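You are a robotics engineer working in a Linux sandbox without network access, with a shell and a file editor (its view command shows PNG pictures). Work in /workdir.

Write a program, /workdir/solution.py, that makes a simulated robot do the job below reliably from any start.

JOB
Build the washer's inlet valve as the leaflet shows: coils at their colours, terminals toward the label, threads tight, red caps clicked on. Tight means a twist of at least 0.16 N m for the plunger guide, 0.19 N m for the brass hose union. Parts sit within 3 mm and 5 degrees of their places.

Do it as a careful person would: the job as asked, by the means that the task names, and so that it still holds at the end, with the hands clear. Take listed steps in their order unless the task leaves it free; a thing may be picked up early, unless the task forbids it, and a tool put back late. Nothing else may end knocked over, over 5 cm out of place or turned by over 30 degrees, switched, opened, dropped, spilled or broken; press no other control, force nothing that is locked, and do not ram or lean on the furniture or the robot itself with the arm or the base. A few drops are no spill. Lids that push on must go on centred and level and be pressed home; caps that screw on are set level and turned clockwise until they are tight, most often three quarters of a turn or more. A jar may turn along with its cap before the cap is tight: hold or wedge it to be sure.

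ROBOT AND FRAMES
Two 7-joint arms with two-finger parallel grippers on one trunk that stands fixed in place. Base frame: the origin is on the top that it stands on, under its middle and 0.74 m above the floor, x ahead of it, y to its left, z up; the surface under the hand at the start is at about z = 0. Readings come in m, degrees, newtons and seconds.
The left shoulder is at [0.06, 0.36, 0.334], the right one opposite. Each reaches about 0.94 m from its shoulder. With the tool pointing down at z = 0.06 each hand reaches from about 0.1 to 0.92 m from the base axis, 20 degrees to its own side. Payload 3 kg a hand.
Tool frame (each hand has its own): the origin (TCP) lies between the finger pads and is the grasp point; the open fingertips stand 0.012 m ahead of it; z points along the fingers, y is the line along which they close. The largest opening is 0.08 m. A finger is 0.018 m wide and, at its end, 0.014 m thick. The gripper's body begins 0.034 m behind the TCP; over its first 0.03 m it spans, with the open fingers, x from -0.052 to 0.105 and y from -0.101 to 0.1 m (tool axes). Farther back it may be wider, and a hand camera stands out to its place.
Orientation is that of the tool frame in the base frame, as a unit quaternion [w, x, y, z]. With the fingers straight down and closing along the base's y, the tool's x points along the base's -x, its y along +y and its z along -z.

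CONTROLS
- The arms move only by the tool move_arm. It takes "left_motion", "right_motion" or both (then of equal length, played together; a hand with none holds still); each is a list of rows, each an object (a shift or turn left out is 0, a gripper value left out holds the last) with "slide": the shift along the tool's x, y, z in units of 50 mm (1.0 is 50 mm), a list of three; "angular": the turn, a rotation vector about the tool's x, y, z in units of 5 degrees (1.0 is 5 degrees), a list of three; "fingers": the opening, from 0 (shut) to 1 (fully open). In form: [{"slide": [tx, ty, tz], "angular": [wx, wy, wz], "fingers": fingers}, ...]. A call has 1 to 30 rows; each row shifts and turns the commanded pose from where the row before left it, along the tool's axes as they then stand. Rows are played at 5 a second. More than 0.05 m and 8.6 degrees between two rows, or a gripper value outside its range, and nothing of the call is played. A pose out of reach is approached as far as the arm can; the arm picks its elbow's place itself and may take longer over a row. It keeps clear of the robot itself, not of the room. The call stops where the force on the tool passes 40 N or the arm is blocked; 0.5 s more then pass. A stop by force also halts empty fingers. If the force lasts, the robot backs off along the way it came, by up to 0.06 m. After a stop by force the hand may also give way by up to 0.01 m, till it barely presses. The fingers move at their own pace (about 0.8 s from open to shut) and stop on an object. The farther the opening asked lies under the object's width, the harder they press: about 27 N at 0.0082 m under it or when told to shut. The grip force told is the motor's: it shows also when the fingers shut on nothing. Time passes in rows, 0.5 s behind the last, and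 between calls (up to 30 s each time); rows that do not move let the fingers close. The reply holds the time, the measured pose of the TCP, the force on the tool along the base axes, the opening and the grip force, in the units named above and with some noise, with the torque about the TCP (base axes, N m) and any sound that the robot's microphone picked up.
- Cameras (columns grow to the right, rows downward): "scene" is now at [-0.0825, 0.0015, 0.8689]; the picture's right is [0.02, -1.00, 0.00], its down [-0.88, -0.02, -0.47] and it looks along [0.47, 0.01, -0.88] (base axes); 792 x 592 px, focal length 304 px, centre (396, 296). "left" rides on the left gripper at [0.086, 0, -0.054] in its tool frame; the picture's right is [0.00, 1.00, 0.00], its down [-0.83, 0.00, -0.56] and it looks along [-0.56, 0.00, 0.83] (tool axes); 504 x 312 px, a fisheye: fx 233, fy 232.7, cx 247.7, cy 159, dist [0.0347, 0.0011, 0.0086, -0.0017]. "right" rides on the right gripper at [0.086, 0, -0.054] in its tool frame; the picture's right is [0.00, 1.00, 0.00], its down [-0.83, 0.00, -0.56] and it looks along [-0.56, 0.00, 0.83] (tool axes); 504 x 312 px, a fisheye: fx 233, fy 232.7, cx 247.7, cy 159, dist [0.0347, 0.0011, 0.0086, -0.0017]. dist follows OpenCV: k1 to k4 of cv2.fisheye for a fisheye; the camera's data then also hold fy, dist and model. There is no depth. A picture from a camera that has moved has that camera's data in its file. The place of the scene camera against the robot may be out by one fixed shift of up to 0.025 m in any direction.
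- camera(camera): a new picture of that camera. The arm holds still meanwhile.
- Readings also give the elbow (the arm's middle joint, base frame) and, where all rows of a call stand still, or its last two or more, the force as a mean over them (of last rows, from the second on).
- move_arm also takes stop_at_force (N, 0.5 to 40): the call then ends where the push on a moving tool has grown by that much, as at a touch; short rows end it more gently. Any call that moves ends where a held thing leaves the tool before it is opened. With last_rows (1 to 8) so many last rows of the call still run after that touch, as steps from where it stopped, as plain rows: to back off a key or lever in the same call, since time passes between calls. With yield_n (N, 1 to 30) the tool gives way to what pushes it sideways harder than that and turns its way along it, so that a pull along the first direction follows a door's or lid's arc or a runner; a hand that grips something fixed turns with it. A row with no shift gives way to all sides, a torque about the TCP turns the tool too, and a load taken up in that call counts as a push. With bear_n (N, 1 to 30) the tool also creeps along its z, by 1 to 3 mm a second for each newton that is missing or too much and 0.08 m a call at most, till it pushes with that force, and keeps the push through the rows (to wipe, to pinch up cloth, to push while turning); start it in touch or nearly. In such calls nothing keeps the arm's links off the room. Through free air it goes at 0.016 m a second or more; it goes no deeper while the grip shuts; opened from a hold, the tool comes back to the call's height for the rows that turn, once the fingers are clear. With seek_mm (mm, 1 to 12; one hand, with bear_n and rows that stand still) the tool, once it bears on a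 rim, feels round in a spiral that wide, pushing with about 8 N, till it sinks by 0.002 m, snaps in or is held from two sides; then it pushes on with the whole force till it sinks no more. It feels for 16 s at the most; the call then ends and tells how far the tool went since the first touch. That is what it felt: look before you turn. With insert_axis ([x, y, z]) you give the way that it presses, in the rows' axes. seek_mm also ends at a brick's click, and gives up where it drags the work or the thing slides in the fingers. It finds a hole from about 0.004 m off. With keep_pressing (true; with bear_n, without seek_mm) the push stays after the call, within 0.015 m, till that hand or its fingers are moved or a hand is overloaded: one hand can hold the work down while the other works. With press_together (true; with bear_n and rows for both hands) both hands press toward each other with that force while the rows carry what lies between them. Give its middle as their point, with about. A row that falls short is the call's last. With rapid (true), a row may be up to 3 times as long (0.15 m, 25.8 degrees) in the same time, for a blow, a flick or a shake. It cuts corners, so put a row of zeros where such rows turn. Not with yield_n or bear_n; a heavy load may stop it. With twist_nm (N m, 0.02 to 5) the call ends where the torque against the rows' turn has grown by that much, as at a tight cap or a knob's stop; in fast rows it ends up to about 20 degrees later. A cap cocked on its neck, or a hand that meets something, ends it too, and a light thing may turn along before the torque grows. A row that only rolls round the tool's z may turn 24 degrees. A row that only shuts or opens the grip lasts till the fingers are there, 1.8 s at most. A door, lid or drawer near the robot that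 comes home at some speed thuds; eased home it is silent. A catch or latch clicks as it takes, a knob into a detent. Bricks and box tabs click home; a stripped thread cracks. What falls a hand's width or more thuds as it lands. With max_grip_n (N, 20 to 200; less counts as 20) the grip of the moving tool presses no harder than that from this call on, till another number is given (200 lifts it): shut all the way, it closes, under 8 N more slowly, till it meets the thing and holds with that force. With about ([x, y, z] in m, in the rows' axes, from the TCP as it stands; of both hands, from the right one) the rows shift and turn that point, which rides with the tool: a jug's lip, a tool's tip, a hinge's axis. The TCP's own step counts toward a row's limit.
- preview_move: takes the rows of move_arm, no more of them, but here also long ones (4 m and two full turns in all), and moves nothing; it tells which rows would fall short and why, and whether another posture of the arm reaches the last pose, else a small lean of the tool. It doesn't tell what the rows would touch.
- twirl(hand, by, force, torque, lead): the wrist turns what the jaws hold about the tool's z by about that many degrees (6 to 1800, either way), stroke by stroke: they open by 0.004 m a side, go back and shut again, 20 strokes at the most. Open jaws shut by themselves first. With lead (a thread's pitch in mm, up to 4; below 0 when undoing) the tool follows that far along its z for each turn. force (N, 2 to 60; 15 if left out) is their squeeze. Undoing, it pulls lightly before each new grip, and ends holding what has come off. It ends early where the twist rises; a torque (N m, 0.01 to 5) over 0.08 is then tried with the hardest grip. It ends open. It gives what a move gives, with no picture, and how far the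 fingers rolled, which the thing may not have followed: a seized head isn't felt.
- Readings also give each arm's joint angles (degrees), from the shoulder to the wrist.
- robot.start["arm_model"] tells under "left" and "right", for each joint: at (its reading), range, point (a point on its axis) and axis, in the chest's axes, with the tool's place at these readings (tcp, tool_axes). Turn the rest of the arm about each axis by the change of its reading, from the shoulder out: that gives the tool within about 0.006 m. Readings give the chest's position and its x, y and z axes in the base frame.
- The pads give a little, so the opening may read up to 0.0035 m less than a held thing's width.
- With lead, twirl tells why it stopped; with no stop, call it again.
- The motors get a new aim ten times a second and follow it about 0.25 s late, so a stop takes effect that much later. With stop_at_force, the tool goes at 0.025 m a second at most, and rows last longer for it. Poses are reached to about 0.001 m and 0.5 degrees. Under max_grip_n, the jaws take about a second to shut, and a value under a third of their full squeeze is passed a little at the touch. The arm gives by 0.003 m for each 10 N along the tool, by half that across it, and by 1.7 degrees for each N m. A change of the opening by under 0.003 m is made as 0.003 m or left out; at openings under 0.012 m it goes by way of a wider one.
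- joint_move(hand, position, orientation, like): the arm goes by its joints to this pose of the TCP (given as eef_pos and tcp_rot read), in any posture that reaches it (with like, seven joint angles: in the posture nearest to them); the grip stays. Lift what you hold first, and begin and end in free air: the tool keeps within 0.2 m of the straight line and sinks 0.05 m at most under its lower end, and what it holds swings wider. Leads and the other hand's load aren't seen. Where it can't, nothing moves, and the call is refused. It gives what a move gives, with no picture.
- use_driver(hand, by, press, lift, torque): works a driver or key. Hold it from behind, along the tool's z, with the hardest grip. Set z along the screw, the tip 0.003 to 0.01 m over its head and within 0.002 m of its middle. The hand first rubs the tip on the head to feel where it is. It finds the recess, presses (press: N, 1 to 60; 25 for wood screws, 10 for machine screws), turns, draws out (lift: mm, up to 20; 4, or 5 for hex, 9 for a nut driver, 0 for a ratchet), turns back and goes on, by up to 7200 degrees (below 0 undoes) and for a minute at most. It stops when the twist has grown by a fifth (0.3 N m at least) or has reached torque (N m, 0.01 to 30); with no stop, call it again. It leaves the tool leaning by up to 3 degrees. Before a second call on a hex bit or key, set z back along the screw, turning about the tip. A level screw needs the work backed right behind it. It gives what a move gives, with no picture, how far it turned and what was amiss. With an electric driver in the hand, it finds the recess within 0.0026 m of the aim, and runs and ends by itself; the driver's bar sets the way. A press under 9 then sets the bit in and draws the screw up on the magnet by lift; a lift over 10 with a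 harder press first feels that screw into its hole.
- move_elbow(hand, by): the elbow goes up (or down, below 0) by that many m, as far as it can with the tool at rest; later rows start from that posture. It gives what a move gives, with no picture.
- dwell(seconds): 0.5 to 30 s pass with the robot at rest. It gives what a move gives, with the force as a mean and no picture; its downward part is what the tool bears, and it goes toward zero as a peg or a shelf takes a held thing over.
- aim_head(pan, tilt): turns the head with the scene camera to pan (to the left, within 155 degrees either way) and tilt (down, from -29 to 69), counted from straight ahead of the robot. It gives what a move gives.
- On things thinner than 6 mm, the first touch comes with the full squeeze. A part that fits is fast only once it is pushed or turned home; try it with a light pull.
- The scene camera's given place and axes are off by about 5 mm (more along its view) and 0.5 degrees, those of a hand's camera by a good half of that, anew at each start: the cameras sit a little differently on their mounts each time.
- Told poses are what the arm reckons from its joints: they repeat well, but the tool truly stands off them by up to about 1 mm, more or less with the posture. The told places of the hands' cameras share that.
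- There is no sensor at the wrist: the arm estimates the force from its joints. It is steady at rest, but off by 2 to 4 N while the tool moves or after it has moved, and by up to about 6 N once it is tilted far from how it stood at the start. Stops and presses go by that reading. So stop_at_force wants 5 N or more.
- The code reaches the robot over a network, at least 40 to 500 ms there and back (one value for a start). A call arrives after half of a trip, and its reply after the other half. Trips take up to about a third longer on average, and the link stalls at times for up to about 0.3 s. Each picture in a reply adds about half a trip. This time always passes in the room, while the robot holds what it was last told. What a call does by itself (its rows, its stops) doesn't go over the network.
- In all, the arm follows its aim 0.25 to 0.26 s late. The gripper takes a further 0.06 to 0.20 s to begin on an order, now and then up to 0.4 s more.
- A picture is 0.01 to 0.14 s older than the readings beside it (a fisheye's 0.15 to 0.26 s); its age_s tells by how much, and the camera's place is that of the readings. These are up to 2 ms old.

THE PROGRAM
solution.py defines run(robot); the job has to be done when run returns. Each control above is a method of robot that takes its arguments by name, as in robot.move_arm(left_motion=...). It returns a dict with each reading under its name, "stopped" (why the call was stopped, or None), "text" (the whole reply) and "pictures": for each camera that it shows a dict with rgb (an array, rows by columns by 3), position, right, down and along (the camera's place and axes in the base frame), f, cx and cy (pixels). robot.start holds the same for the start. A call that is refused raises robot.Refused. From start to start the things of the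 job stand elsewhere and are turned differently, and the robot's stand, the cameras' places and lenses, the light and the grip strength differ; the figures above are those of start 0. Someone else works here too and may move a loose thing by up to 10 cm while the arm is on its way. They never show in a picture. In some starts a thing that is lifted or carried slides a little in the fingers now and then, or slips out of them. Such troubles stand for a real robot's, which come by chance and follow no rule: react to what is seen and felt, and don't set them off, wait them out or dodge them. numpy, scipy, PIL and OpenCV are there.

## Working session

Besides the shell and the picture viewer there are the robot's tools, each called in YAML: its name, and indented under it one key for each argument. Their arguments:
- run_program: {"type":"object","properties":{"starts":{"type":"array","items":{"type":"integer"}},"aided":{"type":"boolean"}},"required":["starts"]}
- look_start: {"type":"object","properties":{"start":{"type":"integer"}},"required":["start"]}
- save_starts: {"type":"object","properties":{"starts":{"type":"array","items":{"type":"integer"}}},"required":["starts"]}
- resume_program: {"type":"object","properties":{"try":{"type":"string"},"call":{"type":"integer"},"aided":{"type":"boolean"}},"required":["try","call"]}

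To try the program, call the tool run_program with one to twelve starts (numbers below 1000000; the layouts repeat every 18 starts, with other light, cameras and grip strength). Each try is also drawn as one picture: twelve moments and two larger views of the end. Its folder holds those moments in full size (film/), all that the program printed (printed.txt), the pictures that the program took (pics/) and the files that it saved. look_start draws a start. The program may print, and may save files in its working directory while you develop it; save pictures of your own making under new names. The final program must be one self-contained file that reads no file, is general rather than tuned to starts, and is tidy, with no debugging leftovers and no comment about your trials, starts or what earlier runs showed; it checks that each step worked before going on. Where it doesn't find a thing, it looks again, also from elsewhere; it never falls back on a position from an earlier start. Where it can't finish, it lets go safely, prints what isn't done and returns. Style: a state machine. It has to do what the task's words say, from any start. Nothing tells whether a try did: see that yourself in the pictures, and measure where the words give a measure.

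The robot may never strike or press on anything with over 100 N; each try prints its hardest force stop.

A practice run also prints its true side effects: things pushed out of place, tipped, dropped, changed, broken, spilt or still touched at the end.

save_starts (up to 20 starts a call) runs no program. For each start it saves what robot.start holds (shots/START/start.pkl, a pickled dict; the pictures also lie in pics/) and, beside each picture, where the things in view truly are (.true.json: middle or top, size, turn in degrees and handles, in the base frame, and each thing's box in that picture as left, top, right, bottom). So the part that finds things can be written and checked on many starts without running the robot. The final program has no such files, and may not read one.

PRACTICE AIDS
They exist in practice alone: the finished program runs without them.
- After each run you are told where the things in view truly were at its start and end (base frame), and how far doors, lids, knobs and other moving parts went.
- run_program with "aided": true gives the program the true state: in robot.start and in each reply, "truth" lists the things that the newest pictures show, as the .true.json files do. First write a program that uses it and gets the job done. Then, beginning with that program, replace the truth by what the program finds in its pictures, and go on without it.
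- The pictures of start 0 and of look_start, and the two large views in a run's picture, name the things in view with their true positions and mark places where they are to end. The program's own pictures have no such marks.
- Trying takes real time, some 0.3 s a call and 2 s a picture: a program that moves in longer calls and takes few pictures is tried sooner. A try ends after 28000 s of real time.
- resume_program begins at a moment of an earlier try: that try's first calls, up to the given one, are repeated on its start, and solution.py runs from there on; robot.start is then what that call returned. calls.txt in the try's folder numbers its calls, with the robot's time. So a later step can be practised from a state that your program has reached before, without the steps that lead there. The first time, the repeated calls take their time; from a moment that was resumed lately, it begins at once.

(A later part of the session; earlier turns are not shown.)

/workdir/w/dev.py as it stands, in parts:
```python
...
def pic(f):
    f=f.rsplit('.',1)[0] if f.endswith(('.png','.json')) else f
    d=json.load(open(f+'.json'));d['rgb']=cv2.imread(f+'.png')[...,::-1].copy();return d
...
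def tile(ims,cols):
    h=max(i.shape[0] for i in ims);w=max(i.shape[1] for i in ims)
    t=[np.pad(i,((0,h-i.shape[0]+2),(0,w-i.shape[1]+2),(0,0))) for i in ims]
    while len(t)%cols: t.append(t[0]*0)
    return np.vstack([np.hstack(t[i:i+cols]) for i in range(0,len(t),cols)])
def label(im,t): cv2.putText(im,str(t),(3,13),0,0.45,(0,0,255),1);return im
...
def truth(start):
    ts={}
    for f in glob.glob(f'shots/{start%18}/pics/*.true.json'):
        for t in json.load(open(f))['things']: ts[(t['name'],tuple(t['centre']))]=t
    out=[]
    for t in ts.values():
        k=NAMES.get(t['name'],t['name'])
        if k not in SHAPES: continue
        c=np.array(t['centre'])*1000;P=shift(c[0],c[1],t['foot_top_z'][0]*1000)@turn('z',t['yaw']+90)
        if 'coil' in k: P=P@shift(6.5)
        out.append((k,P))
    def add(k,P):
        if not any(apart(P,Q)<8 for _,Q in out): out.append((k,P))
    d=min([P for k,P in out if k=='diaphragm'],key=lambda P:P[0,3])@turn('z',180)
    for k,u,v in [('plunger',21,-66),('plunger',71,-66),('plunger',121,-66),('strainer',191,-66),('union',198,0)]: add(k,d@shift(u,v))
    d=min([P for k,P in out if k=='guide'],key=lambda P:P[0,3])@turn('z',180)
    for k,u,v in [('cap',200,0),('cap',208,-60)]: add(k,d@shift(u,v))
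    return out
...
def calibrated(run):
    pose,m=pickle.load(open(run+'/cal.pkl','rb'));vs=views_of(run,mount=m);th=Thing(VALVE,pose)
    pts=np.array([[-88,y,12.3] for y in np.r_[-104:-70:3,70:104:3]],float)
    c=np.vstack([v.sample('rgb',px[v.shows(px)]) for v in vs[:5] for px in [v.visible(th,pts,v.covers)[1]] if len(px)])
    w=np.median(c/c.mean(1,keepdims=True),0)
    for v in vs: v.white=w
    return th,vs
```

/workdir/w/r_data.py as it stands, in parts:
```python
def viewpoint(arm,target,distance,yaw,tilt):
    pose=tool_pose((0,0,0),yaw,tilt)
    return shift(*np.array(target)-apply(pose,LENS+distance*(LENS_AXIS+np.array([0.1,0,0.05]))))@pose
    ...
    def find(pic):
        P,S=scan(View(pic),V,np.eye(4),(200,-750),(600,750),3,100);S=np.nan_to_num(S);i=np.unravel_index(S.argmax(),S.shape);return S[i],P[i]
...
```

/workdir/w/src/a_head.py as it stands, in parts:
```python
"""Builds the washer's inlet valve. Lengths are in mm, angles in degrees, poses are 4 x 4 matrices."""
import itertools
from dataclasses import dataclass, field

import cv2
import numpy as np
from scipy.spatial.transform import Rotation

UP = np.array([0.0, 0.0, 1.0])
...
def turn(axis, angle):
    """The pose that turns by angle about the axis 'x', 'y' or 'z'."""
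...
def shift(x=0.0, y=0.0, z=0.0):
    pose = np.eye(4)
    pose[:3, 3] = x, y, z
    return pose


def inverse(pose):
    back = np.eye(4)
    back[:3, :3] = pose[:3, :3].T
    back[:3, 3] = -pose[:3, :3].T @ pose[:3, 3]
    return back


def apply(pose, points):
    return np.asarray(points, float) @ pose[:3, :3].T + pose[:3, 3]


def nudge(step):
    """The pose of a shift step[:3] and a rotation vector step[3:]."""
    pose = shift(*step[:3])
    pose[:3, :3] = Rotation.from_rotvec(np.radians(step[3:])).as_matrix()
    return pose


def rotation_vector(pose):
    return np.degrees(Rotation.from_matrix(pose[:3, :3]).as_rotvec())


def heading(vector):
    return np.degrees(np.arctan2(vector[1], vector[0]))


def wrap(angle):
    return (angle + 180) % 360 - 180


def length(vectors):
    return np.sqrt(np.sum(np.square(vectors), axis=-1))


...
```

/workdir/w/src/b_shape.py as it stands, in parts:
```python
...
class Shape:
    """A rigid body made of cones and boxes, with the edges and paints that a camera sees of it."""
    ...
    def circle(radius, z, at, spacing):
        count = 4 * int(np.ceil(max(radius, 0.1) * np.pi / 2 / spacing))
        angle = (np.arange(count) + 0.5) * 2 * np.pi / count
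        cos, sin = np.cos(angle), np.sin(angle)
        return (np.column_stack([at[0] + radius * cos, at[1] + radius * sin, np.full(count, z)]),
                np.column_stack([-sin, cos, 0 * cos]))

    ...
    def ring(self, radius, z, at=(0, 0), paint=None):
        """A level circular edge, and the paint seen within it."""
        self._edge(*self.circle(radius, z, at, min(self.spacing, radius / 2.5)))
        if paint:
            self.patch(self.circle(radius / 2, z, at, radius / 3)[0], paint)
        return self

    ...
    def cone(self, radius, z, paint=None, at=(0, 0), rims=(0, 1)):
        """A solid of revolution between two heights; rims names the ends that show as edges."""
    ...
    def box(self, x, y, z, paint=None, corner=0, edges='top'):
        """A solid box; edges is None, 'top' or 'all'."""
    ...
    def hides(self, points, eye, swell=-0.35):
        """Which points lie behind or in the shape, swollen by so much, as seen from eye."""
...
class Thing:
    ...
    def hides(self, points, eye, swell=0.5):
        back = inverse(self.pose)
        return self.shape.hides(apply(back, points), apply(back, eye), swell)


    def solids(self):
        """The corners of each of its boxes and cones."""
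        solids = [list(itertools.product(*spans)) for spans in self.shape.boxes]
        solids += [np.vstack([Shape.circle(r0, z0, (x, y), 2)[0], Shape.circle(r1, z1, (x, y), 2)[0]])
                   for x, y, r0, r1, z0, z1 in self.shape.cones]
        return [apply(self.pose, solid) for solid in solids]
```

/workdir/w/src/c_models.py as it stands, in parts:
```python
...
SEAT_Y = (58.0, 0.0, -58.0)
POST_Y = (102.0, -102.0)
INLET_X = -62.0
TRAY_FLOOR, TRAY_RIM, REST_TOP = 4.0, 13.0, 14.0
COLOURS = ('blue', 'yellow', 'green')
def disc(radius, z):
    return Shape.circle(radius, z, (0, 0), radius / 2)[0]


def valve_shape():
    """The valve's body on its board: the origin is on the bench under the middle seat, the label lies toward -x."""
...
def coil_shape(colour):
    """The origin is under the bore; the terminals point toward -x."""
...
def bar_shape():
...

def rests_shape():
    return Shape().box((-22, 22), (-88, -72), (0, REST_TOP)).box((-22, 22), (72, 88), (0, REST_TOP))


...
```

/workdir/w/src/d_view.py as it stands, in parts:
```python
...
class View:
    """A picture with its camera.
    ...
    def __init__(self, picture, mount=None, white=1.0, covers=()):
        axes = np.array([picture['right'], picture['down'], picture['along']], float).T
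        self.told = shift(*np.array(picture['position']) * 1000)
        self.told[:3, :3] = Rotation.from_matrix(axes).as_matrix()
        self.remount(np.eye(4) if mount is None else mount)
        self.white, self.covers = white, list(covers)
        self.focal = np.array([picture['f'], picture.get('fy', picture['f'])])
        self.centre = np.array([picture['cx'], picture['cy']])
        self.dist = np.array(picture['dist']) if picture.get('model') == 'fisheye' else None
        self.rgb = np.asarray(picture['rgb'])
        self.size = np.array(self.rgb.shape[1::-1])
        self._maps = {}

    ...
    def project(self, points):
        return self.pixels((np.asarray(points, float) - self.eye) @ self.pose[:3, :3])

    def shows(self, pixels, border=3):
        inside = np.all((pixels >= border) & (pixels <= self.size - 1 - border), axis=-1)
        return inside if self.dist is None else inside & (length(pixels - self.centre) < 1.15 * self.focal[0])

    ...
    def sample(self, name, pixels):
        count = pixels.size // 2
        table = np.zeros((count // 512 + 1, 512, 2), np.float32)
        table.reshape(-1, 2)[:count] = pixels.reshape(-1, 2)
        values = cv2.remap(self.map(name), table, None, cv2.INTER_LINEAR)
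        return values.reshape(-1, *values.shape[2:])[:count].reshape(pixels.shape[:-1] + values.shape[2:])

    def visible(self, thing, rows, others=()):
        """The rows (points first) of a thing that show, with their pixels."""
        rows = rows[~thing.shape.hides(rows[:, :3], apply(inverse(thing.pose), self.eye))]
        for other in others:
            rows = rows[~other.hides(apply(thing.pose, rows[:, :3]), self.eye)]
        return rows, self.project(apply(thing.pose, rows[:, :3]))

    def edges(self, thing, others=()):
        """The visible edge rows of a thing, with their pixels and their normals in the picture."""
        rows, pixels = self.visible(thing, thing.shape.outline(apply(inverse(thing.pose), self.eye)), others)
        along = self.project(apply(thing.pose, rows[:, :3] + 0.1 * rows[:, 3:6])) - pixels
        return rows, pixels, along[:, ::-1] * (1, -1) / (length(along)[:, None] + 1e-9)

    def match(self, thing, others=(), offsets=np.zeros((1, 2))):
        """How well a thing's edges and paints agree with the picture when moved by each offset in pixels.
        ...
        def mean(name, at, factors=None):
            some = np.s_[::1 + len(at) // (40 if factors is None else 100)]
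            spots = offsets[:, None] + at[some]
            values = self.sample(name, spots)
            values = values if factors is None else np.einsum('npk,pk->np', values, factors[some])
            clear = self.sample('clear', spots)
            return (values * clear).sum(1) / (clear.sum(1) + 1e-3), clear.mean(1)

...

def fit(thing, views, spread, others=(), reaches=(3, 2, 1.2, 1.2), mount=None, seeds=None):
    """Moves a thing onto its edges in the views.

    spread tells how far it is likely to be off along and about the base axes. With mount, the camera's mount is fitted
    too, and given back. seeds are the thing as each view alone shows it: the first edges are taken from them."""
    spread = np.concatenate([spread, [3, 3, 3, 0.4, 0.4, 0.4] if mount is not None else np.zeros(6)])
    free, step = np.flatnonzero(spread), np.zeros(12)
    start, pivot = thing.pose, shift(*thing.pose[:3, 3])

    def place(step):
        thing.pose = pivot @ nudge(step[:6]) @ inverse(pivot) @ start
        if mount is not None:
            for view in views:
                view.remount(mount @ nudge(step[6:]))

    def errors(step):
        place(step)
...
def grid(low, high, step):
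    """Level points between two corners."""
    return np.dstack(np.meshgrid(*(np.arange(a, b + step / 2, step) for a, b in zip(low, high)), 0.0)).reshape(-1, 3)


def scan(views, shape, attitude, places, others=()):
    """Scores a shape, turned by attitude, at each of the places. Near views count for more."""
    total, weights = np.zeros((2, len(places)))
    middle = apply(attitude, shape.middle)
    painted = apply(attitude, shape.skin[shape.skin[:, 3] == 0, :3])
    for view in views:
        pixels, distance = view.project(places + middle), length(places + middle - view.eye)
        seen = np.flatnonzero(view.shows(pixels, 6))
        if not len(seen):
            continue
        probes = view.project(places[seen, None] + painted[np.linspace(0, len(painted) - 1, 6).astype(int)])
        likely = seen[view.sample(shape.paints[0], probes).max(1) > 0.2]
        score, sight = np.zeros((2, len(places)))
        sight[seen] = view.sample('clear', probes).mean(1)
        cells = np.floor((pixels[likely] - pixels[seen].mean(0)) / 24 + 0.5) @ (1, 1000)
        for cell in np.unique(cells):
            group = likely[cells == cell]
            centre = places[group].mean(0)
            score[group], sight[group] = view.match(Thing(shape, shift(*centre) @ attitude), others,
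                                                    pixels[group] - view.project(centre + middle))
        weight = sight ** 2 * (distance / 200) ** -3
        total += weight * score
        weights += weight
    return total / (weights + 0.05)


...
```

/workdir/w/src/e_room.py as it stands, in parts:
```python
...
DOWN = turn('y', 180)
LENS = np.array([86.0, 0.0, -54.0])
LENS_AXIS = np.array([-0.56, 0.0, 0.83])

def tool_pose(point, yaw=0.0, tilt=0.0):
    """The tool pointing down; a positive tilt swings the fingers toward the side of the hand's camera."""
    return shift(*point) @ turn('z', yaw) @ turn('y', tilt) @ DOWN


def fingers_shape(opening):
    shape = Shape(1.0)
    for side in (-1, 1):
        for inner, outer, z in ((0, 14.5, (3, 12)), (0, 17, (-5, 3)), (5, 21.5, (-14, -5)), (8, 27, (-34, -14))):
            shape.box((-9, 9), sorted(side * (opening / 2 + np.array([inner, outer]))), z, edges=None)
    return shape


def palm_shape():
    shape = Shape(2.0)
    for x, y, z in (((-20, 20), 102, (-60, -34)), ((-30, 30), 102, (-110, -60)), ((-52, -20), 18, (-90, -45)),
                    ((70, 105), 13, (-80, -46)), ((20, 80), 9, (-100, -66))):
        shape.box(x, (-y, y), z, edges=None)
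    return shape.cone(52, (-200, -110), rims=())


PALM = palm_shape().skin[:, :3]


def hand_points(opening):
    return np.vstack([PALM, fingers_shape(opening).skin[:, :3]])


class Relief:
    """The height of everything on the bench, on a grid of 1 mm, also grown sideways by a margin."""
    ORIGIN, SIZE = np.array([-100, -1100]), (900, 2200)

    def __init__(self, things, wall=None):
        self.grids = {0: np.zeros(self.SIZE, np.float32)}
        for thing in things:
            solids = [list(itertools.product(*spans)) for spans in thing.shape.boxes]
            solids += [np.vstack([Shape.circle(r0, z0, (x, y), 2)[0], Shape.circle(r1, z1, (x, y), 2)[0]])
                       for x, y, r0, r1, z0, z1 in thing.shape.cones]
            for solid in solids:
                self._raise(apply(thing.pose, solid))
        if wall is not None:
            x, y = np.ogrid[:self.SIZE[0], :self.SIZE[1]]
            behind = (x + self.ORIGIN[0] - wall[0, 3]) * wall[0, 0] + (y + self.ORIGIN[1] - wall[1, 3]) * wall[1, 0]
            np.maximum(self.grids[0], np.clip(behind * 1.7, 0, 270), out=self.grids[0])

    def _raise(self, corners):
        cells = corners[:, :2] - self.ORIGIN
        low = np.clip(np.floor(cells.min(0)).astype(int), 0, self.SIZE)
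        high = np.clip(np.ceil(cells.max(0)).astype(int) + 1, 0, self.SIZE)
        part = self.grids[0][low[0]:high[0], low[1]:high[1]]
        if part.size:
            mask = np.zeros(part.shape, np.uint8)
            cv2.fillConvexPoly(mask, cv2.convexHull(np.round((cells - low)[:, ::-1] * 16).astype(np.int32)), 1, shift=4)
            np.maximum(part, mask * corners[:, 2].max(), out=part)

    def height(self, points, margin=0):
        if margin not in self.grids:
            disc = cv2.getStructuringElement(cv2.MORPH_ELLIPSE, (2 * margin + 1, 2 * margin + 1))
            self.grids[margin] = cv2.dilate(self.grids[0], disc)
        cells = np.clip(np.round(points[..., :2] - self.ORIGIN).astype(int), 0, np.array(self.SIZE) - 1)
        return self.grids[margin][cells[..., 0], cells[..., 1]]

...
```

```bash
cd /workdir; cp -r w/src w/src_old; python3 - <<'E'
import re
def sub(f,a,b):
    s=open(f).read();assert s.count(a)==1,(f,a,s.count(a));open(f,'w').write(s.replace(a,b))
sub('w/src/a_head.py','''from dataclasses import dataclass, field

import cv2
import numpy as np
''','''from dataclasses import dataclass, replace
from enum import Enum, auto

import cv2
import numpy as np
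from scipy.optimize import linear_sum_assignment
''')
sub('w/src/a_head.py','''def heading(vector):''','''def attitude(pose):
    return shift(*-pose[:3, 3]) @ pose


def lean(pose):
    """The angle between a pose's z and the vertical."""
    return np.degrees(np.arccos(np.clip(pose[2, 2], -1, 1)))


def heading(vector):''')
sub('w/src/b_shape.py','''        return self.shape.hides(apply(back, points), apply(back, eye), swell)


''','''        return self.shape.hides(apply(back, points), apply(back, eye), swell)

    @property
    def skin(self):
        return apply(self.pose, self.shape.skin[:, :3])

''')
sub('w/src/b_shape.py','''        return [apply(self.pose, solid) for solid in solids]

''','''        return [apply(self.pose, solid) for solid in solids]
''')
f='w/src/d_view.py'
sub(f,'''        self.rgb = np.asarray(picture['rgb'])
''','''        self.range = 1200 if self.dist is None else 200
        self.rgb = np.asarray(picture['rgb'])
''')
sub(f,"(distance / 200) ** -3","(distance / view.range) ** -3")
sub(f,'''def fit(thing, views, spread, others=(), reaches=(3, 2, 1.2, 1.2), mount=None, seeds=None):
    """Moves a thing onto its edges in the views.

    spread tells how far it is likely to be off along and about the base axes. With mount, the camera's mount is fitted
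    too, and given back. seeds are the thing as each view alone shows it: the first edges are taken from them."""
    spread = np.concatenate([spread, [3, 3, 3, 0.4, 0.4, 0.4] if mount is not None else np.zeros(6)])
    free, step = np.flatnonzero(spread), np.zeros(12)
    start, pivot = thing.pose, shift(*thing.pose[:3, 3])
''','''def fit(thing, views, spread, others=(), reaches=(3, 2, 1.2, 1.2), pivot=None, mount=None, seeds=None):
    """Moves a thing onto its edges in the views.

    spread tells how far it is likely to be off along and about the axes of pivot, or else of the base. With mount, the
    camera's mount is fitted too, and given back. seeds are the thing as each view alone shows it: the first edges are
    taken from them."""
    spread = np.concatenate([spread, [3, 3, 4, 0.4, 0.4, 0.4] if mount is not None else np.zeros(6)])
    free, step = np.flatnonzero(spread), np.zeros(12)
    start, pivot = thing.pose, shift(*thing.pose[:3, 3]) if pivot is None else pivot
''')
s=open(f).read();i=s.index('def scan(views')
s=s[:i]+'''def scan(views, shape, turned, places, others=()):
    """Scores a shape that is turned so at each of the places. Near views count for more."""
    total, weights = np.zeros((2, len(places)))
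    middle = apply(turned, shape.middle)
    painted = apply(turned, shape.skin[shape.skin[:, 3] == 0, :3])
    for view in views:
        pixels, distance = view.project(places + middle), length(places + middle - view.eye)
        seen = np.flatnonzero(view.shows(pixels, 6) & (distance < 2 * view.range))
        if not len(seen):
            continue
        probes = view.project(places[seen, None] + painted[np.linspace(0, len(painted) - 1, 6).astype(int)])
        likely = seen[view.sample(shape.paints[0], probes).max(1) > 0.2]
        score, sight = np.zeros((2, len(places)))
        sight[seen] = view.sample('clear', probes).mean(1)
        cells = np.floor((pixels[likely] - pixels[seen].mean(0)) / 24 + 0.5) @ (1, 1000)
        for cell in np.unique(cells):
            group = likely[cells == cell]
            centre = places[group].mean(0)
            score[group], sight[group] = view.match(Thing(shape, shift(*centre) @ turned), others,
                                                    pixels[group] - view.project(centre + middle))
        weight = sight ** 2 * (distance / view.range) ** -3
        total += weight * score
        weights += weight
    return total / (weights + 0.05)


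def rate(views, thing, others=()):
    """How well the views show a thing where it is."""
    return scan(views, thing.shape, attitude(thing.pose), thing.pose[None, :3, 3], others)[0]


def spot(views, shape, attitudes, places, count=1, others=(), twins=(np.eye(4),)):
    """The likeliest poses of a shape that stands at one of the places, as pairs of a score and a thing.

    twins are the turns of the shape that leave it looking nearly the same."""
    scores = np.array([scan(views, shape, turned, places, others) for turned in attitudes])
    found = []
    while len(found) < count and scores.size and scores.max() > 0:
        which, where = np.unravel_index(scores.argmax(), scores.shape)
        things = [Thing(shape, shift(*places[where]) @ attitudes[which] @ twin) for twin in twins]
        middle = things[0].middle
        near = [view for view in views if view.shows(view.project(middle)) and length(middle - view.eye) < 2 * view.range]
        for thing in things:
            fit(thing, near, [1.5, 1.5, 0, 0, 0, 6 * (len(attitudes) > 1)], others, (2.5, 1.5, 1.2))
        found.append(max(((rate(near, thing, others), thing) for thing in things), key=lambda pair: pair[0]))
        scores[:, length(places - places[where]) < 12] = 0
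    return sorted(found, key=lambda pair: -pair[0])
'''
open(f,'w').write(s)

f='w/src/c_models.py'
s=open(f).read();i=s.index('def rests_shape')
s=s[:i]+'''def tray_shape(x, y):
    """A tray that reaches so far from its middle."""
    shape = Shape(10.0).box((-x, x), (-y, y), (0, TRAY_FLOOR), edges=None)
    for side in (-1, 1):
        shape.box(sorted((side * x, side * (x - 8))), (-y, y), (0, TRAY_RIM), edges=None)
        shape.box((-x, x), sorted((side * y, side * (y - 8))), (0, TRAY_RIM), edges=None)
    return shape


@dataclass(eq=False)
class Kind:
    """How a kind of part looks, is held and goes on. Heights on the valve are those of its foot."""
    name: str
    shape: Shape
    least: float        # the lowest score that it is believed at
    width: float        # between the fingers
    tips: float         # the fingertips' height over its foot
    entry: float        # where it first meets the valve
    rest: float         # where it comes to rest
    home: float         # where it is when fastened
    sides: int = 0      # how many ways round the fingers can take it, 0 if it is round
    squeeze: float = 9  # how far under its width the fingers are told to shut

    @property
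    def twins(self):
        return [turn('z', 360 * side / max(self.sides, 1)) for side in range(max(self.sides, 1))]


@dataclass(eq=False)
class Part(Thing):
    kind: Kind


VALVE = valve_shape()
RESTS = Shape().box((-22, 22), (-88, -72), (0, REST_TOP)).box((-22, 22), (72, 88), (0, REST_TOP))
HOLDER = Shape().cone(8.5, (0, 10))

DIAPHRAGM = Kind('diaphragm', Shape(0.8).patch(disc(6.4, 14), 'bright').cone(10, (0, 2), rims=(1,))
                 .cone(7.75, (2, 14), rims=(1,)).ring(4.9, 14, paint='dark'), 0.25, 15.5, 6, 50, 46, 46, squeeze=3)
PLUNGER = Kind('plunger', Shape(0.8).cone(5, (0, 34), rims=(1,)).patch(disc(2.5, 34), 'bright'),
               0.18, 10, 22, 60, 51, 51)
GUIDE = Kind('plunger guide', Shape(1.2).cone(7.85, (21, 57), 'grey').patch(disc(12.5, 21), 'grey')
             .cone(17, (0, 21), 'dark'), 0.16, 15.7, 37, 85, 49, 42)
COILS = {colour: Kind(f'{colour} coil', coil_shape(colour), 0.2, 36, 22, 99, 63, 63, sides=4) for colour in COLOURS}
BAR = Kind('clamp bar', bar_shape(), 0.2, 28.4, 1, 105, 89, 89, sides=2)
CAP = Kind('red cap', Shape(0.8).cone(7.85, (0, 15), 'red').patch(disc(4, 15), 'red'), 0.2, 15.7, 4, 105, 94, 94)
LIMITER = Kind('flow limiter', Shape(0.8).cone(9.2, (0, 25), 'orange').ring(6.7, 25, paint='dark')
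               .patch(disc(7.9, 25), 'orange'), 0.25, 18.3, 18.5, 52, 36, 36)
STRAINER = Kind('strainer', Shape(0.8).cone(6, (0, 6), rims=()).cone(9.2, (6, 7.5), rims=(1,))
                .cone((7.5, 6), (7.5, 21), 'grey', rims=(1,)).patch(disc(3.5, 21), 'bright'), 0.2, 14, 11, 61, 55, 55)
UNION = Kind('hose union', Shape(1.2).cone(17.4, (0, 19), 'brass').cone(13, (19, 39), 'brass', rims=(1,))
             .cone((13, 6.8), (39, 43), 'brass', rims=()).cone(6.7, (43, 56), 'brass', rims=(1,)).ring(4.2, 56),
             0.22, 26, 27, 76, 46, 41)


def leaflet(colours):
    """The leaflet's steps, for the colours of the three seats: each is a part at its place on the valve."""
    seats, inlet = [(0, y) for y in SEAT_Y], (INLET_X, 0)
    steps = [(kind, seat) for kind in (DIAPHRAGM, PLUNGER, GUIDE) for seat in seats]
    steps += [(COILS[colour], seat) for colour, seat in zip(colours, seats)]
    steps += [(BAR, (0, 0)), *((CAP, (0, y)) for y in POST_Y), (LIMITER, inlet), (STRAINER, inlet), (UNION, inlet)]
    return [Part(kind.shape, shift(*place, kind.home), kind) for kind, place in steps]
'''
open(f,'w').write(s)

f='w/src/e_room.py'
s=open(f).read();i=s.index('PALM = palm_shape')
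s=s[:i].replace("LENS_AXIS = np.array([-0.56, 0.0, 0.83])","GAZE = np.array([-0.46, 0.0, 0.88])      # toward the middle of what the hand's camera sees past the fingers\nTALLEST = 270.0")
s=s.replace('''def fingers_shape(opening):''','''def viewpoint(target, distance, yaw, tilt):
    pose = tool_pose((0, 0, 0), yaw, tilt)
    return shift(*target - apply(pose, LENS + distance * GAZE)) @ pose


def fingers_shape(opening):''')
s+='''PALM = palm_shape().skin[:, :3]


@functools.lru_cache(maxsize=None)
def finger_points(opening):
    return fingers_shape(opening).skin[:, :3]


class Relief:
    """The height of the ground and of the things on it, on a grid of 1 mm."""
    ORIGIN, SIZE = np.array([-20, -1050]), (800, 2100)
    GROWTH = np.ones((3, 3), np.uint8), cv2.getStructuringElement(cv2.MORPH_CROSS, (3, 3))

    def __init__(self, ground, things):
        self.grids = [(10 * np.broadcast_to(ground, self.SIZE)).astype(np.int16)]
        for corners in (solid for thing in things for solid in thing.solids()):
            cells = np.round((corners[:, :2] - self.ORIGIN)[:, ::-1] * 16).astype(np.int32)
            low = np.maximum(cells.min(0) // 16, 0)
            high = np.maximum(cells.max(0) // 16 + 2, 0)
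            window = self.grids[0][low[1]:high[1], low[0]:high[0]]
            if window.size:
                raised = np.zeros(window.shape, np.int16)
                cv2.fillConvexPoly(raised, cv2.convexHull(cells - 16 * low), int(10 * corners[:, 2].max()), shift=4)
                np.maximum(window, raised, out=window)

    @classmethod
    def points(cls, step):
        """The middles of cells of that size, on the bench."""
        x, y = np.mgrid[:cls.SIZE[0]:step, :cls.SIZE[1]:step] + (step - 1) / 2
        return np.dstack([x + cls.ORIGIN[0], y + cls.ORIGIN[1], 0 * x])

    def height(self, points, margin=0):
        """The greatest height within margin of each point."""
        while len(self.grids) <= margin:
            self.grids.append(cv2.dilate(self.grids[-1], self.GROWTH[len(self.grids) % 2]))
        cells = np.clip(np.round(points[..., :2] - self.ORIGIN).astype(int), 0, np.array(self.SIZE) - 1)
        return self.grids[margin][cells[..., 0], cells[..., 1]] / 10

    def gap(self, points, margin=0):
        """How far the points could sink before one of them touches."""
        return np.min(points[..., 2] - self.height(points, margin))

    def room(self, pose, opening):
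        """From 0 where the hand would touch something to 6 where it has plenty of room."""
        palm, fingers = apply(pose, PALM), apply(pose, finger_points(opening))
        for margin in range(6):
            if self.gap(fingers, margin) < 0.3 or self.gap(palm, 2 + 2 * margin) < 2 + margin:
                return margin
        return 6
'''
open(f,'w').write(s)
sub('w/src/a_head.py','import itertools\n','import functools\nimport itertools\n')
E
cat > w/src/f_arm.py <<'E'


# ---------------------------------------------------------------- the arms

class Trouble(Exception):
    """A step did not go as planned."""


class Dropped(Trouble):
    """The part has left the fingers."""


class Arm:
    NEAREST, FARTHEST = 275, 790      # the wrist's level distance from the shoulder that the arm works in
    WRIST = np.array([0.0, 0.0, -207.0])

    def __init__(self, robot, side):
        self.robot, self.side = robot, side
        self.sign = 1 if side == 'left' else -1
        self.shoulder = np.array([60.0, 360.0 * self.sign])
        self.parking = tool_pose((330, 620 * self.sign, 330), 40 * self.sign)
        self.reading = robot.start
        self.mount, self.white, self.valve = None, 1.0, None      # known once its camera is calibrated

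    def call(self, control, **arguments):
        """Gives why the call was stopped, or None."""
        self.reading = getattr(self.robot, control)(**arguments)
        if 'left the tool' in (self.reading['stopped'] or ''):
            raise Dropped('the part slipped out of the fingers')
        return self.reading['stopped']

    @property
    def pose(self):
        w, x, y, z = self.reading[f'{self.side}_tcp_rot']
        pose = shift(*np.array(self.reading[f'{self.side}_eef_pos']) * 1000)
        pose[:3, :3] = Rotation.from_quat([x, y, z, w]).as_matrix()
        return pose

    @property
    def opening(self):
        return self.reading[f'{self.side}_gripper_width'] * 1000

    def look(self):
        picture = self.robot.camera(camera=self.side)['pictures'][self.side]
        return View(picture, self.mount, self.white, [Thing(fingers_shape(self.opening), self.pose)])

    def spoke(self, pose):
        """The level way from the shoulder to the wrist."""
        return apply(pose, self.WRIST)[:2] - self.shoulder

    def easy_yaw(self, point):
        """The yaw at which the last joint is in the middle of its range."""
        return heading(point[:2] - self.shoulder) - 45 * self.sign

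    def split(self, pose):
        """A pose's yaw, counted the way the last joint can turn, and its lean as a rotation vector."""
        _, _, z, w = Rotation.from_matrix((pose @ DOWN)[:3, :3]).as_quat()
        middle = self.easy_yaw(apply(pose, self.WRIST))
        yaw = middle + wrap(np.degrees(2 * np.arctan2(z, w)) - middle)
        return yaw, rotation_vector(turn('z', -yaw) @ pose @ DOWN)

    def strain(self, pose):
        """From 0 for an easy pose to 1 at the limit of what the arm is likely to reach."""
        spoke = length(self.spoke(pose))
        roll = abs(self.split(pose)[0] - self.easy_yaw(apply(pose, self.WRIST)))
        return max(0, (roll - 100) / 50, (self.NEAREST + 30 - spoke) / 30, (spoke - self.FARTHEST + 60) / 60)

    def line(self, start, goal, step=45.0, angle=8.4):
        """The poses along the straight way from start to goal."""
        (yaw0, lean0), (yaw1, lean1) = self.split(start), self.split(goal)
        way = goal[:3, 3] - start[:3, 3]
        count = int(np.ceil(max(1e-3, length(way) / step, (abs(yaw1 - yaw0) + length(lean1 - lean0)) / angle)))
        return [shift(*start[:3, 3] + share * way) @ turn('z', yaw0 + share * (yaw1 - yaw0))
                @ nudge([0, 0, 0, *lean0 + share * (lean1 - lean0)]) @ DOWN
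                for share in np.arange(1, count + 1) / count]

    def route(self, goal, relief, points):
        """Up, across and down to goal, so that the points, which ride with the tool, pass over everything."""
        start = self.pose
        across, nearest = [start], min(length(self.spoke(start)), length(self.spoke(goal)), self.NEAREST + 10)
        for pose in self.line(start, goal, 15, 4):
            spoke = self.spoke(pose)
            across.append(shift(*spoke * max(0, nearest / length(spoke) - 1)) @ pose)
        level = max(pose[2, 3] + 12 - relief.gap(apply(pose, points), 9) for pose in across)
        stops = [shift(z=max(0, level - pose[2, 3])) @ pose for pose in [start, *across[:-1:2], goal, goal]]
        poses = [start]
        for stop in [*stops, goal, goal, goal]:
            poses += self.line(poses[-1], stop)
        return poses[1:]

    def rows(self, poses):
        steps = [inverse(last) @ pose for last, pose in zip([self.pose, *poses], poses)]
        return [{'slide': (step[:3, 3] / 50).tolist(), 'angular': (rotation_vector(step) / 5).tolist()} for step in steps]

    def reaches(self, poses):
        some = [*poses[:-1:1 + len(poses) // 25], poses[-1]]
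        return 'every row is in reach' in self.robot.preview_move(**{f'{self.side}_motion': self.rows(some)})

    def follow(self, poses, **options):
        """Plays the poses. Gives why it was stopped, or None."""
        rows = self.rows(poses)
        for first in range(0, len(rows), 30):
            if self.call('move_arm', **{f'{self.side}_motion': rows[first:first + 30]}, **options):
                break
        return self.reading['stopped']

    def go(self, poses):
        """Plays a way through free air."""
        if self.follow(poses) or length(self.pose[:3, 3] - poses[-1][:3, 3]) > 4:
            raise Trouble(f'the {self.side} hand did not get where it was sent')

    def rise(self, height):
        goal = shift(z=height) @ self.pose
        self.go([*self.line(self.pose, goal, 6), goal])

    def lower(self, goal, step=1.0, force=7):
        """Goes slowly straight down onto goal. Gives whether it touched something."""
        over = shift(z=self.pose[2, 3] - goal[2, 3]) @ goal
        return bool(self.follow(self.line(self.pose, over) + self.line(over, goal, step), stop_at_force=force))

    def press(self, force, **options):
        """Bears straight down with a force."""
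        axis = (self.pose[:3, :3].T @ -UP).tolist()
        self.follow([self.pose] * 10, bear_n=force, insert_axis=axis, **options)

    def fingers(self, opening):
        self.call('move_arm', **{f'{self.side}_motion': [{'fingers': float(np.clip(opening / 80, 0, 1))}]})

    def twirl(self, by, force, torque):
        """Screws what is between the fingers. Gives whether it has come tight."""
        return 'twist' in (self.call('twirl', hand=self.side, by=by, force=force, torque=torque, lead=2.0) or '')

    def straighten(self):
        """Brings the elbow back over the line from the shoulder to the wrist."""
        angles = self.reading[f'{self.side}_joint angles']
        if abs(angles[2]) > 20:
            swing = heading(self.spoke(self.pose))
            self.call('joint_move', hand=self.side, position=list(self.reading[f'{self.side}_eef_pos']),
                      orientation=list(self.reading[f'{self.side}_tcp_rot']),
                      like=[-swing, angles[1], 0, angles[3], 0, angles[5], self.split(self.pose)[0] - swing])
E
python3 - <<'E'
import re
f='/workdir/w/src/d_view.py'
s=open(f).read()
if not s.startswith('\n\n'): open(f,'w').write('\n'+s)
f='/workdir/w/src/e_room.py'
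s=open(f).read()
if not s.startswith('\n\n'): open(f,'w').write('\n'+s)
for n in 'abc':
    import glob
    f=glob.glob(f'/workdir/w/src/{n}_*.py')[0];s=open(f).read().strip('\n')+'\n'
    open(f,'w').write(s if n=='a' else '\n\n'+s)
E
cat > w/src/g_find.py <<'E'


# ---------------------------------------------------------------- finding things

def find_valve(view, low, high, step, yaws):
    """The likeliest pose of the valve between two corners of the bench, with its score."""
    places = grid(low, high, step)
    scores = np.array([scan([view], VALVE, turn('z', yaw), places) for yaw in yaws])
    which, where = np.unravel_index(scores.argmax(), scores.shape)
    return scores[which, where], Thing(VALVE, shift(*places[where]) @ turn('z', yaws[which]))


def label_white(views, valve):
    """How the views show the white of the valve's label."""
    points = np.array([[-88, side * y, 12.3] for side in (-1, 1) for y in range(70, 105, 3)], float)
    colours = np.vstack([view.sample('rgb', pixels[view.shows(pixels)])
                         for view in views for pixels in [view.visible(valve, points, view.covers)[1]]])
    return np.median(colours / (colours.mean(1, keepdims=True) + 1e-6), 0)


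def seat_colours(views, valve):
    """The colours of the dots at the three seats, or None if they are not plain to see."""
    patches = [[(-18.1, y + dy, z) for dy in range(-5, 6) for z in range(18, 33)] if y else
               [(x, dy, 30.1) for x in range(-38, -23) for dy in range(-5, 6)] for y in SEAT_Y]

    def likeness(patch, colour):
        shown = [view.sample(colour, pixels) * view.sample('clear', pixels)
                 for view in views for pixels in [view.visible(valve, np.array(patch, float))[1]]]
        return max(np.sort(values)[-20:].sum() / 20 for values in shown)

    table = np.array([[likeness(patch, colour) for colour in COLOURS] for patch in patches])
    ranked = sorted((np.prod(table[range(3), order] + 0.05), order) for order in itertools.permutations(range(3)))
    return [COLOURS[number] for number in ranked[-1][1]] if ranked[-1][0] > 4 * ranked[-2][0] else None


def wall(valve, foot):
    """The heights of the leaflet, which leans back from a line so far behind the valve."""
    return np.clip(1.7 * (apply(inverse(valve.pose), Relief.points(1))[..., 0] - foot), 0, TALLEST)


def map_bench(views, valve, known):
    """Gives the trays, and the ground's heights: whatever is not bare bench, a tray or known is taken to be tall."""
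    points = Relief.points(2)
    bench, tray, weights = np.zeros((3, *points.shape[:2]), np.float32)
    for view in views:
        distance = length(points - view.eye)
        near = distance < 480
        likeness = np.zeros_like(bench)
        pixels, raised = view.project(points[near]), view.project(points[near] + 8 * UP)
        likeness[near] = view.sample('bench', pixels) * view.sample('clear', pixels)
        bench = np.maximum(bench, cv2.blur(likeness, (3, 3)))
        weight = view.sample('clear', raised) * (distance[near] / 200) ** -4
        tray[near] += view.sample('tray', raised) * weight
        weights[near] += weight

    def patches(mask):
        mask = cv2.morphologyEx(mask.astype(np.uint8), cv2.MORPH_OPEN, np.ones((3, 3)))
        count, labels, stats, _ = cv2.connectedComponentsWithStats(mask)
        return [labels == number for number in sorted(range(1, count), key=lambda n: -stats[n, cv2.CC_STAT_AREA])[:6]]

    trays = []
    for patch in patches(tray > 0.4 * weights + 1e-3):
        middle, size, yaw = cv2.minAreaRect(points[patch][:, :2].astype(np.float32))
        if 2000 < patch.sum() and max(size) < 400 and length(middle - valve.pose[:2, 3]) < 400:
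            long = size[0] > size[1]
            trays.append(Thing(tray_shape(max(size) / 2 + 1, min(size) / 2 + 1), shift(*middle) @ turn('z', yaw + 90 * (not long))))
    free = patches((bench > 0.4) | (Relief(0, [valve, *trays, *known]).height(points, 12) > 0))[0]
    rise = 3.4 * cv2.distanceTransform((~free).astype(np.uint8), cv2.DIST_L2, 5)
    local = apply(inverse(valve.pose), points)
    behind = local[~free & (local[..., 0] > 150) & (np.abs(local[..., 1]) < 100), 0]
    ground = cv2.resize(np.minimum(rise, TALLEST), Relief.SIZE[::-1])
    return trays, np.maximum(ground, wall(valve, behind.min(initial=300)))


def find_parts(views, kinds, places, others):
    """Finds upright parts of the kinds listed. A site that looks like several kinds goes to the one that needs it most."""
    finds = []
    for kind in dict.fromkeys(kinds):
        attitudes = [turn('z', yaw) for yaw in np.arange(0, 360 / kind.sides, 10)] if kind.sides else [np.eye(4)]
        found = spot(views, kind.shape, attitudes, places, kinds.count(kind) + 2, others, kind.twins)
        finds += [(score / kind.least, Part(kind.shape, thing.pose, kind)) for score, thing in found]
        say('  ', kind.name, *(f'{score:.2f}@{thing.pose[0, 3]:.0f},{thing.pose[1, 3]:.0f}' for score, thing in found))  #DBG
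    finds = sorted((find for find in finds if find[0] > 1), key=lambda find: find[0])
    merits, parts = np.zeros((len(kinds), len(finds))), {}
    for merit, part in finds:
        site = max(number for number, (_, other) in enumerate(finds) if length(other.middle[:2] - part.middle[:2]) < 16)
        for row in (row for row, kind in enumerate(kinds) if kind is part.kind):
            merits[row, site], parts[row, site] = np.log(merit), part
    return [parts[pair] for pair in zip(*linear_sum_assignment(merits, maximize=True)) if pair in parts]
E
cat > w/src/z_dbg.py <<'E'
#DBG-FILE
import time as _time
np.set_printoptions(suppress=True, precision=1, linewidth=220)
def say(*a): print(*[f'{x:.2f}' if isinstance(x,(float,np.floating)) else x for x in a],flush=True)
_n=[0]
def snap(name,view,things,centre=None,r=60,s=3):
    im=view.rgb[...,::-1].astype(np.float32);o=np.zeros(2)
    if centre is not None:
        c=view.project(centre).astype(int);im=cv2.getRectSubPix(im,(2*r+1,2*r+1),(float(c[0]),float(c[1])));o=c-r
    im=cv2.resize(np.clip(im*230/np.percentile(im,98),0,255).astype(np.uint8),None,fx=s,fy=s,interpolation=cv2.INTER_CUBIC)
    for t in things:
        for p in ((view.edges(t,[u for u in things if u is not t]+view.covers)[1]-o+0.5)*s-0.5): cv2.circle(im,(int(round(p[0])),int(round(p[1]))),0,(0,255,255),-1)
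    _n[0]+=1
    im=im[::-1,::-1].copy();cv2.putText(im,f'{_n[0]} {name}',(3,13),0,0.45,(0,0,255),1)
    cv2.imwrite(f'dbg_{_n[0]:03d}_{name.replace(" ","_")}.jpg',im)
def six(a,b):
    d=inverse(a)@b;return np.r_[d[:3,3],rotation_vector(d)]
E
cat > w/t13.py <<'E'
from dev import *
ims=[]
for run in sorted(glob.glob('runs/02[12]_*')):
    t=time.time()
    valve,vs=calibrated(run)
    print(run,label_white(vs[:5],valve),vs[0].white,seat_colours(vs[:5],valve))
    c=valve.pose[:2,3]
    f=spot(vs[:5],BAR.shape,[valve.pose@shift(*-inverse(valve.pose)[:3,3]*0)@turn('z',y) if 0 else attitude(valve.pose)@turn('z',y) for y in range(-24,25,3)],grid(c+(70,-60),c+(160,60),2)+REST_TOP*UP,2,[valve])
    print('  bar',[(round(s,2),(inverse(valve.pose)@th.pose)[:3,3],round(heading(th.pose[:,0]),1)) for s,th in f],time.time()-t)
    bar=f[0][1]
    trays,ground=map_bench(vs,valve,[bar,Thing(RESTS,shift(z=-14)@bar.pose)])
    print('  ',[(tr.pose[:2,3],round(heading(tr.pose[:,0])),tr.shape.boxes[0][:2,1]*2) for tr in trays],time.time()-t)
    r=Relief(ground,[valve,bar,*trays]).grids[0]/10
    y0=int(c[1]+1050)
    ims.append(label(cv2.applyColorMap((np.sqrt(r/270)*255).astype(np.uint8)[::-2,max(0,y0-550):y0+550][:,::-2],cv2.COLORMAP_TURBO),run))
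    for n,v in [('scene',View(pic(run+'/pics/000_scene')))]:
        print('  ',n,[(round(s,2),th.pose[:2,3]) for s,th in [find_valve(v,(200,-750),(600,750),3,(-8,0,8))]],c,time.time()-t)
    print('  ',[(round(s,2),(th.pose[:2,3]-c).round()) for v in vs[:5] for v in [View(pic(v.name),covers=v.covers)] for s,th in [find_valve(v,c-33,c+30,1.5,(-3,0,3))]],time.time()-t)
cv2.imwrite('w/a.png',tile(ims,3))
E
sed -i 's/if k not in SHAPES: continue/if k not in NAMES.values() and k.split()[-1]!="coil": continue/' w/dev.py
python3 w/t13.py
```

```text
runs/021_start1 [1.05 1.02 0.92] [1.05 1.02 0.92] ['blue', 'yellow', 'green']Traceback (most recent call last):
  File "<stdin>", line 35, in <module>
  File "<stdin>", line 3, in sub
AssertionError: ('w/src/b_shape.py', '        return [apply(self.pose, solid) for solid in solids]\n\n', 0)
Traceback (most recent call last):
  File "/workdir/w/t13.py", line 8, in <module>
    f=spot(vs[:5],BAR.shape,[valve.pose@shift(*-inverse(valve.pose)[:3,3]*0)@turn('z',y) if 0 else attitude(valve.pose)@turn('z',y) for y in range(-24,25,3)],grid(c+(70,-60),c+(160,60),2)+REST_TOP*UP,2,[valve])
                  ^^^
NameError: name 'BAR' is not defined
```

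```bash
d=$(ls -dt /tmp/bash_jobs.*/* | sed -n 2p); ls -la $d; grep -l "def leaflet" /tmp/bash_jobs.*/*/* 2>/dev/null
```

```text
total 64
drwxr-xr-x  7 agent agent  4096 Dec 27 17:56 .
drwxr-xr-x 22 root  root   4096 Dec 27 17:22 ..
drwxr-xr-x  2 agent agent  4096 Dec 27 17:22 pics
drwxr-xr-x 46 agent agent  4096 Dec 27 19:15 runs
drwxr-xr-x 20 agent agent  4096 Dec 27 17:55 shots
-rw-r--r--  1 agent agent 34504 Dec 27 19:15 solution.py
drwxr-xr-x  3 agent agent  4096 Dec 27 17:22 start0
drwxr-xr-x  4 agent agent  4096 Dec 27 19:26 w
```

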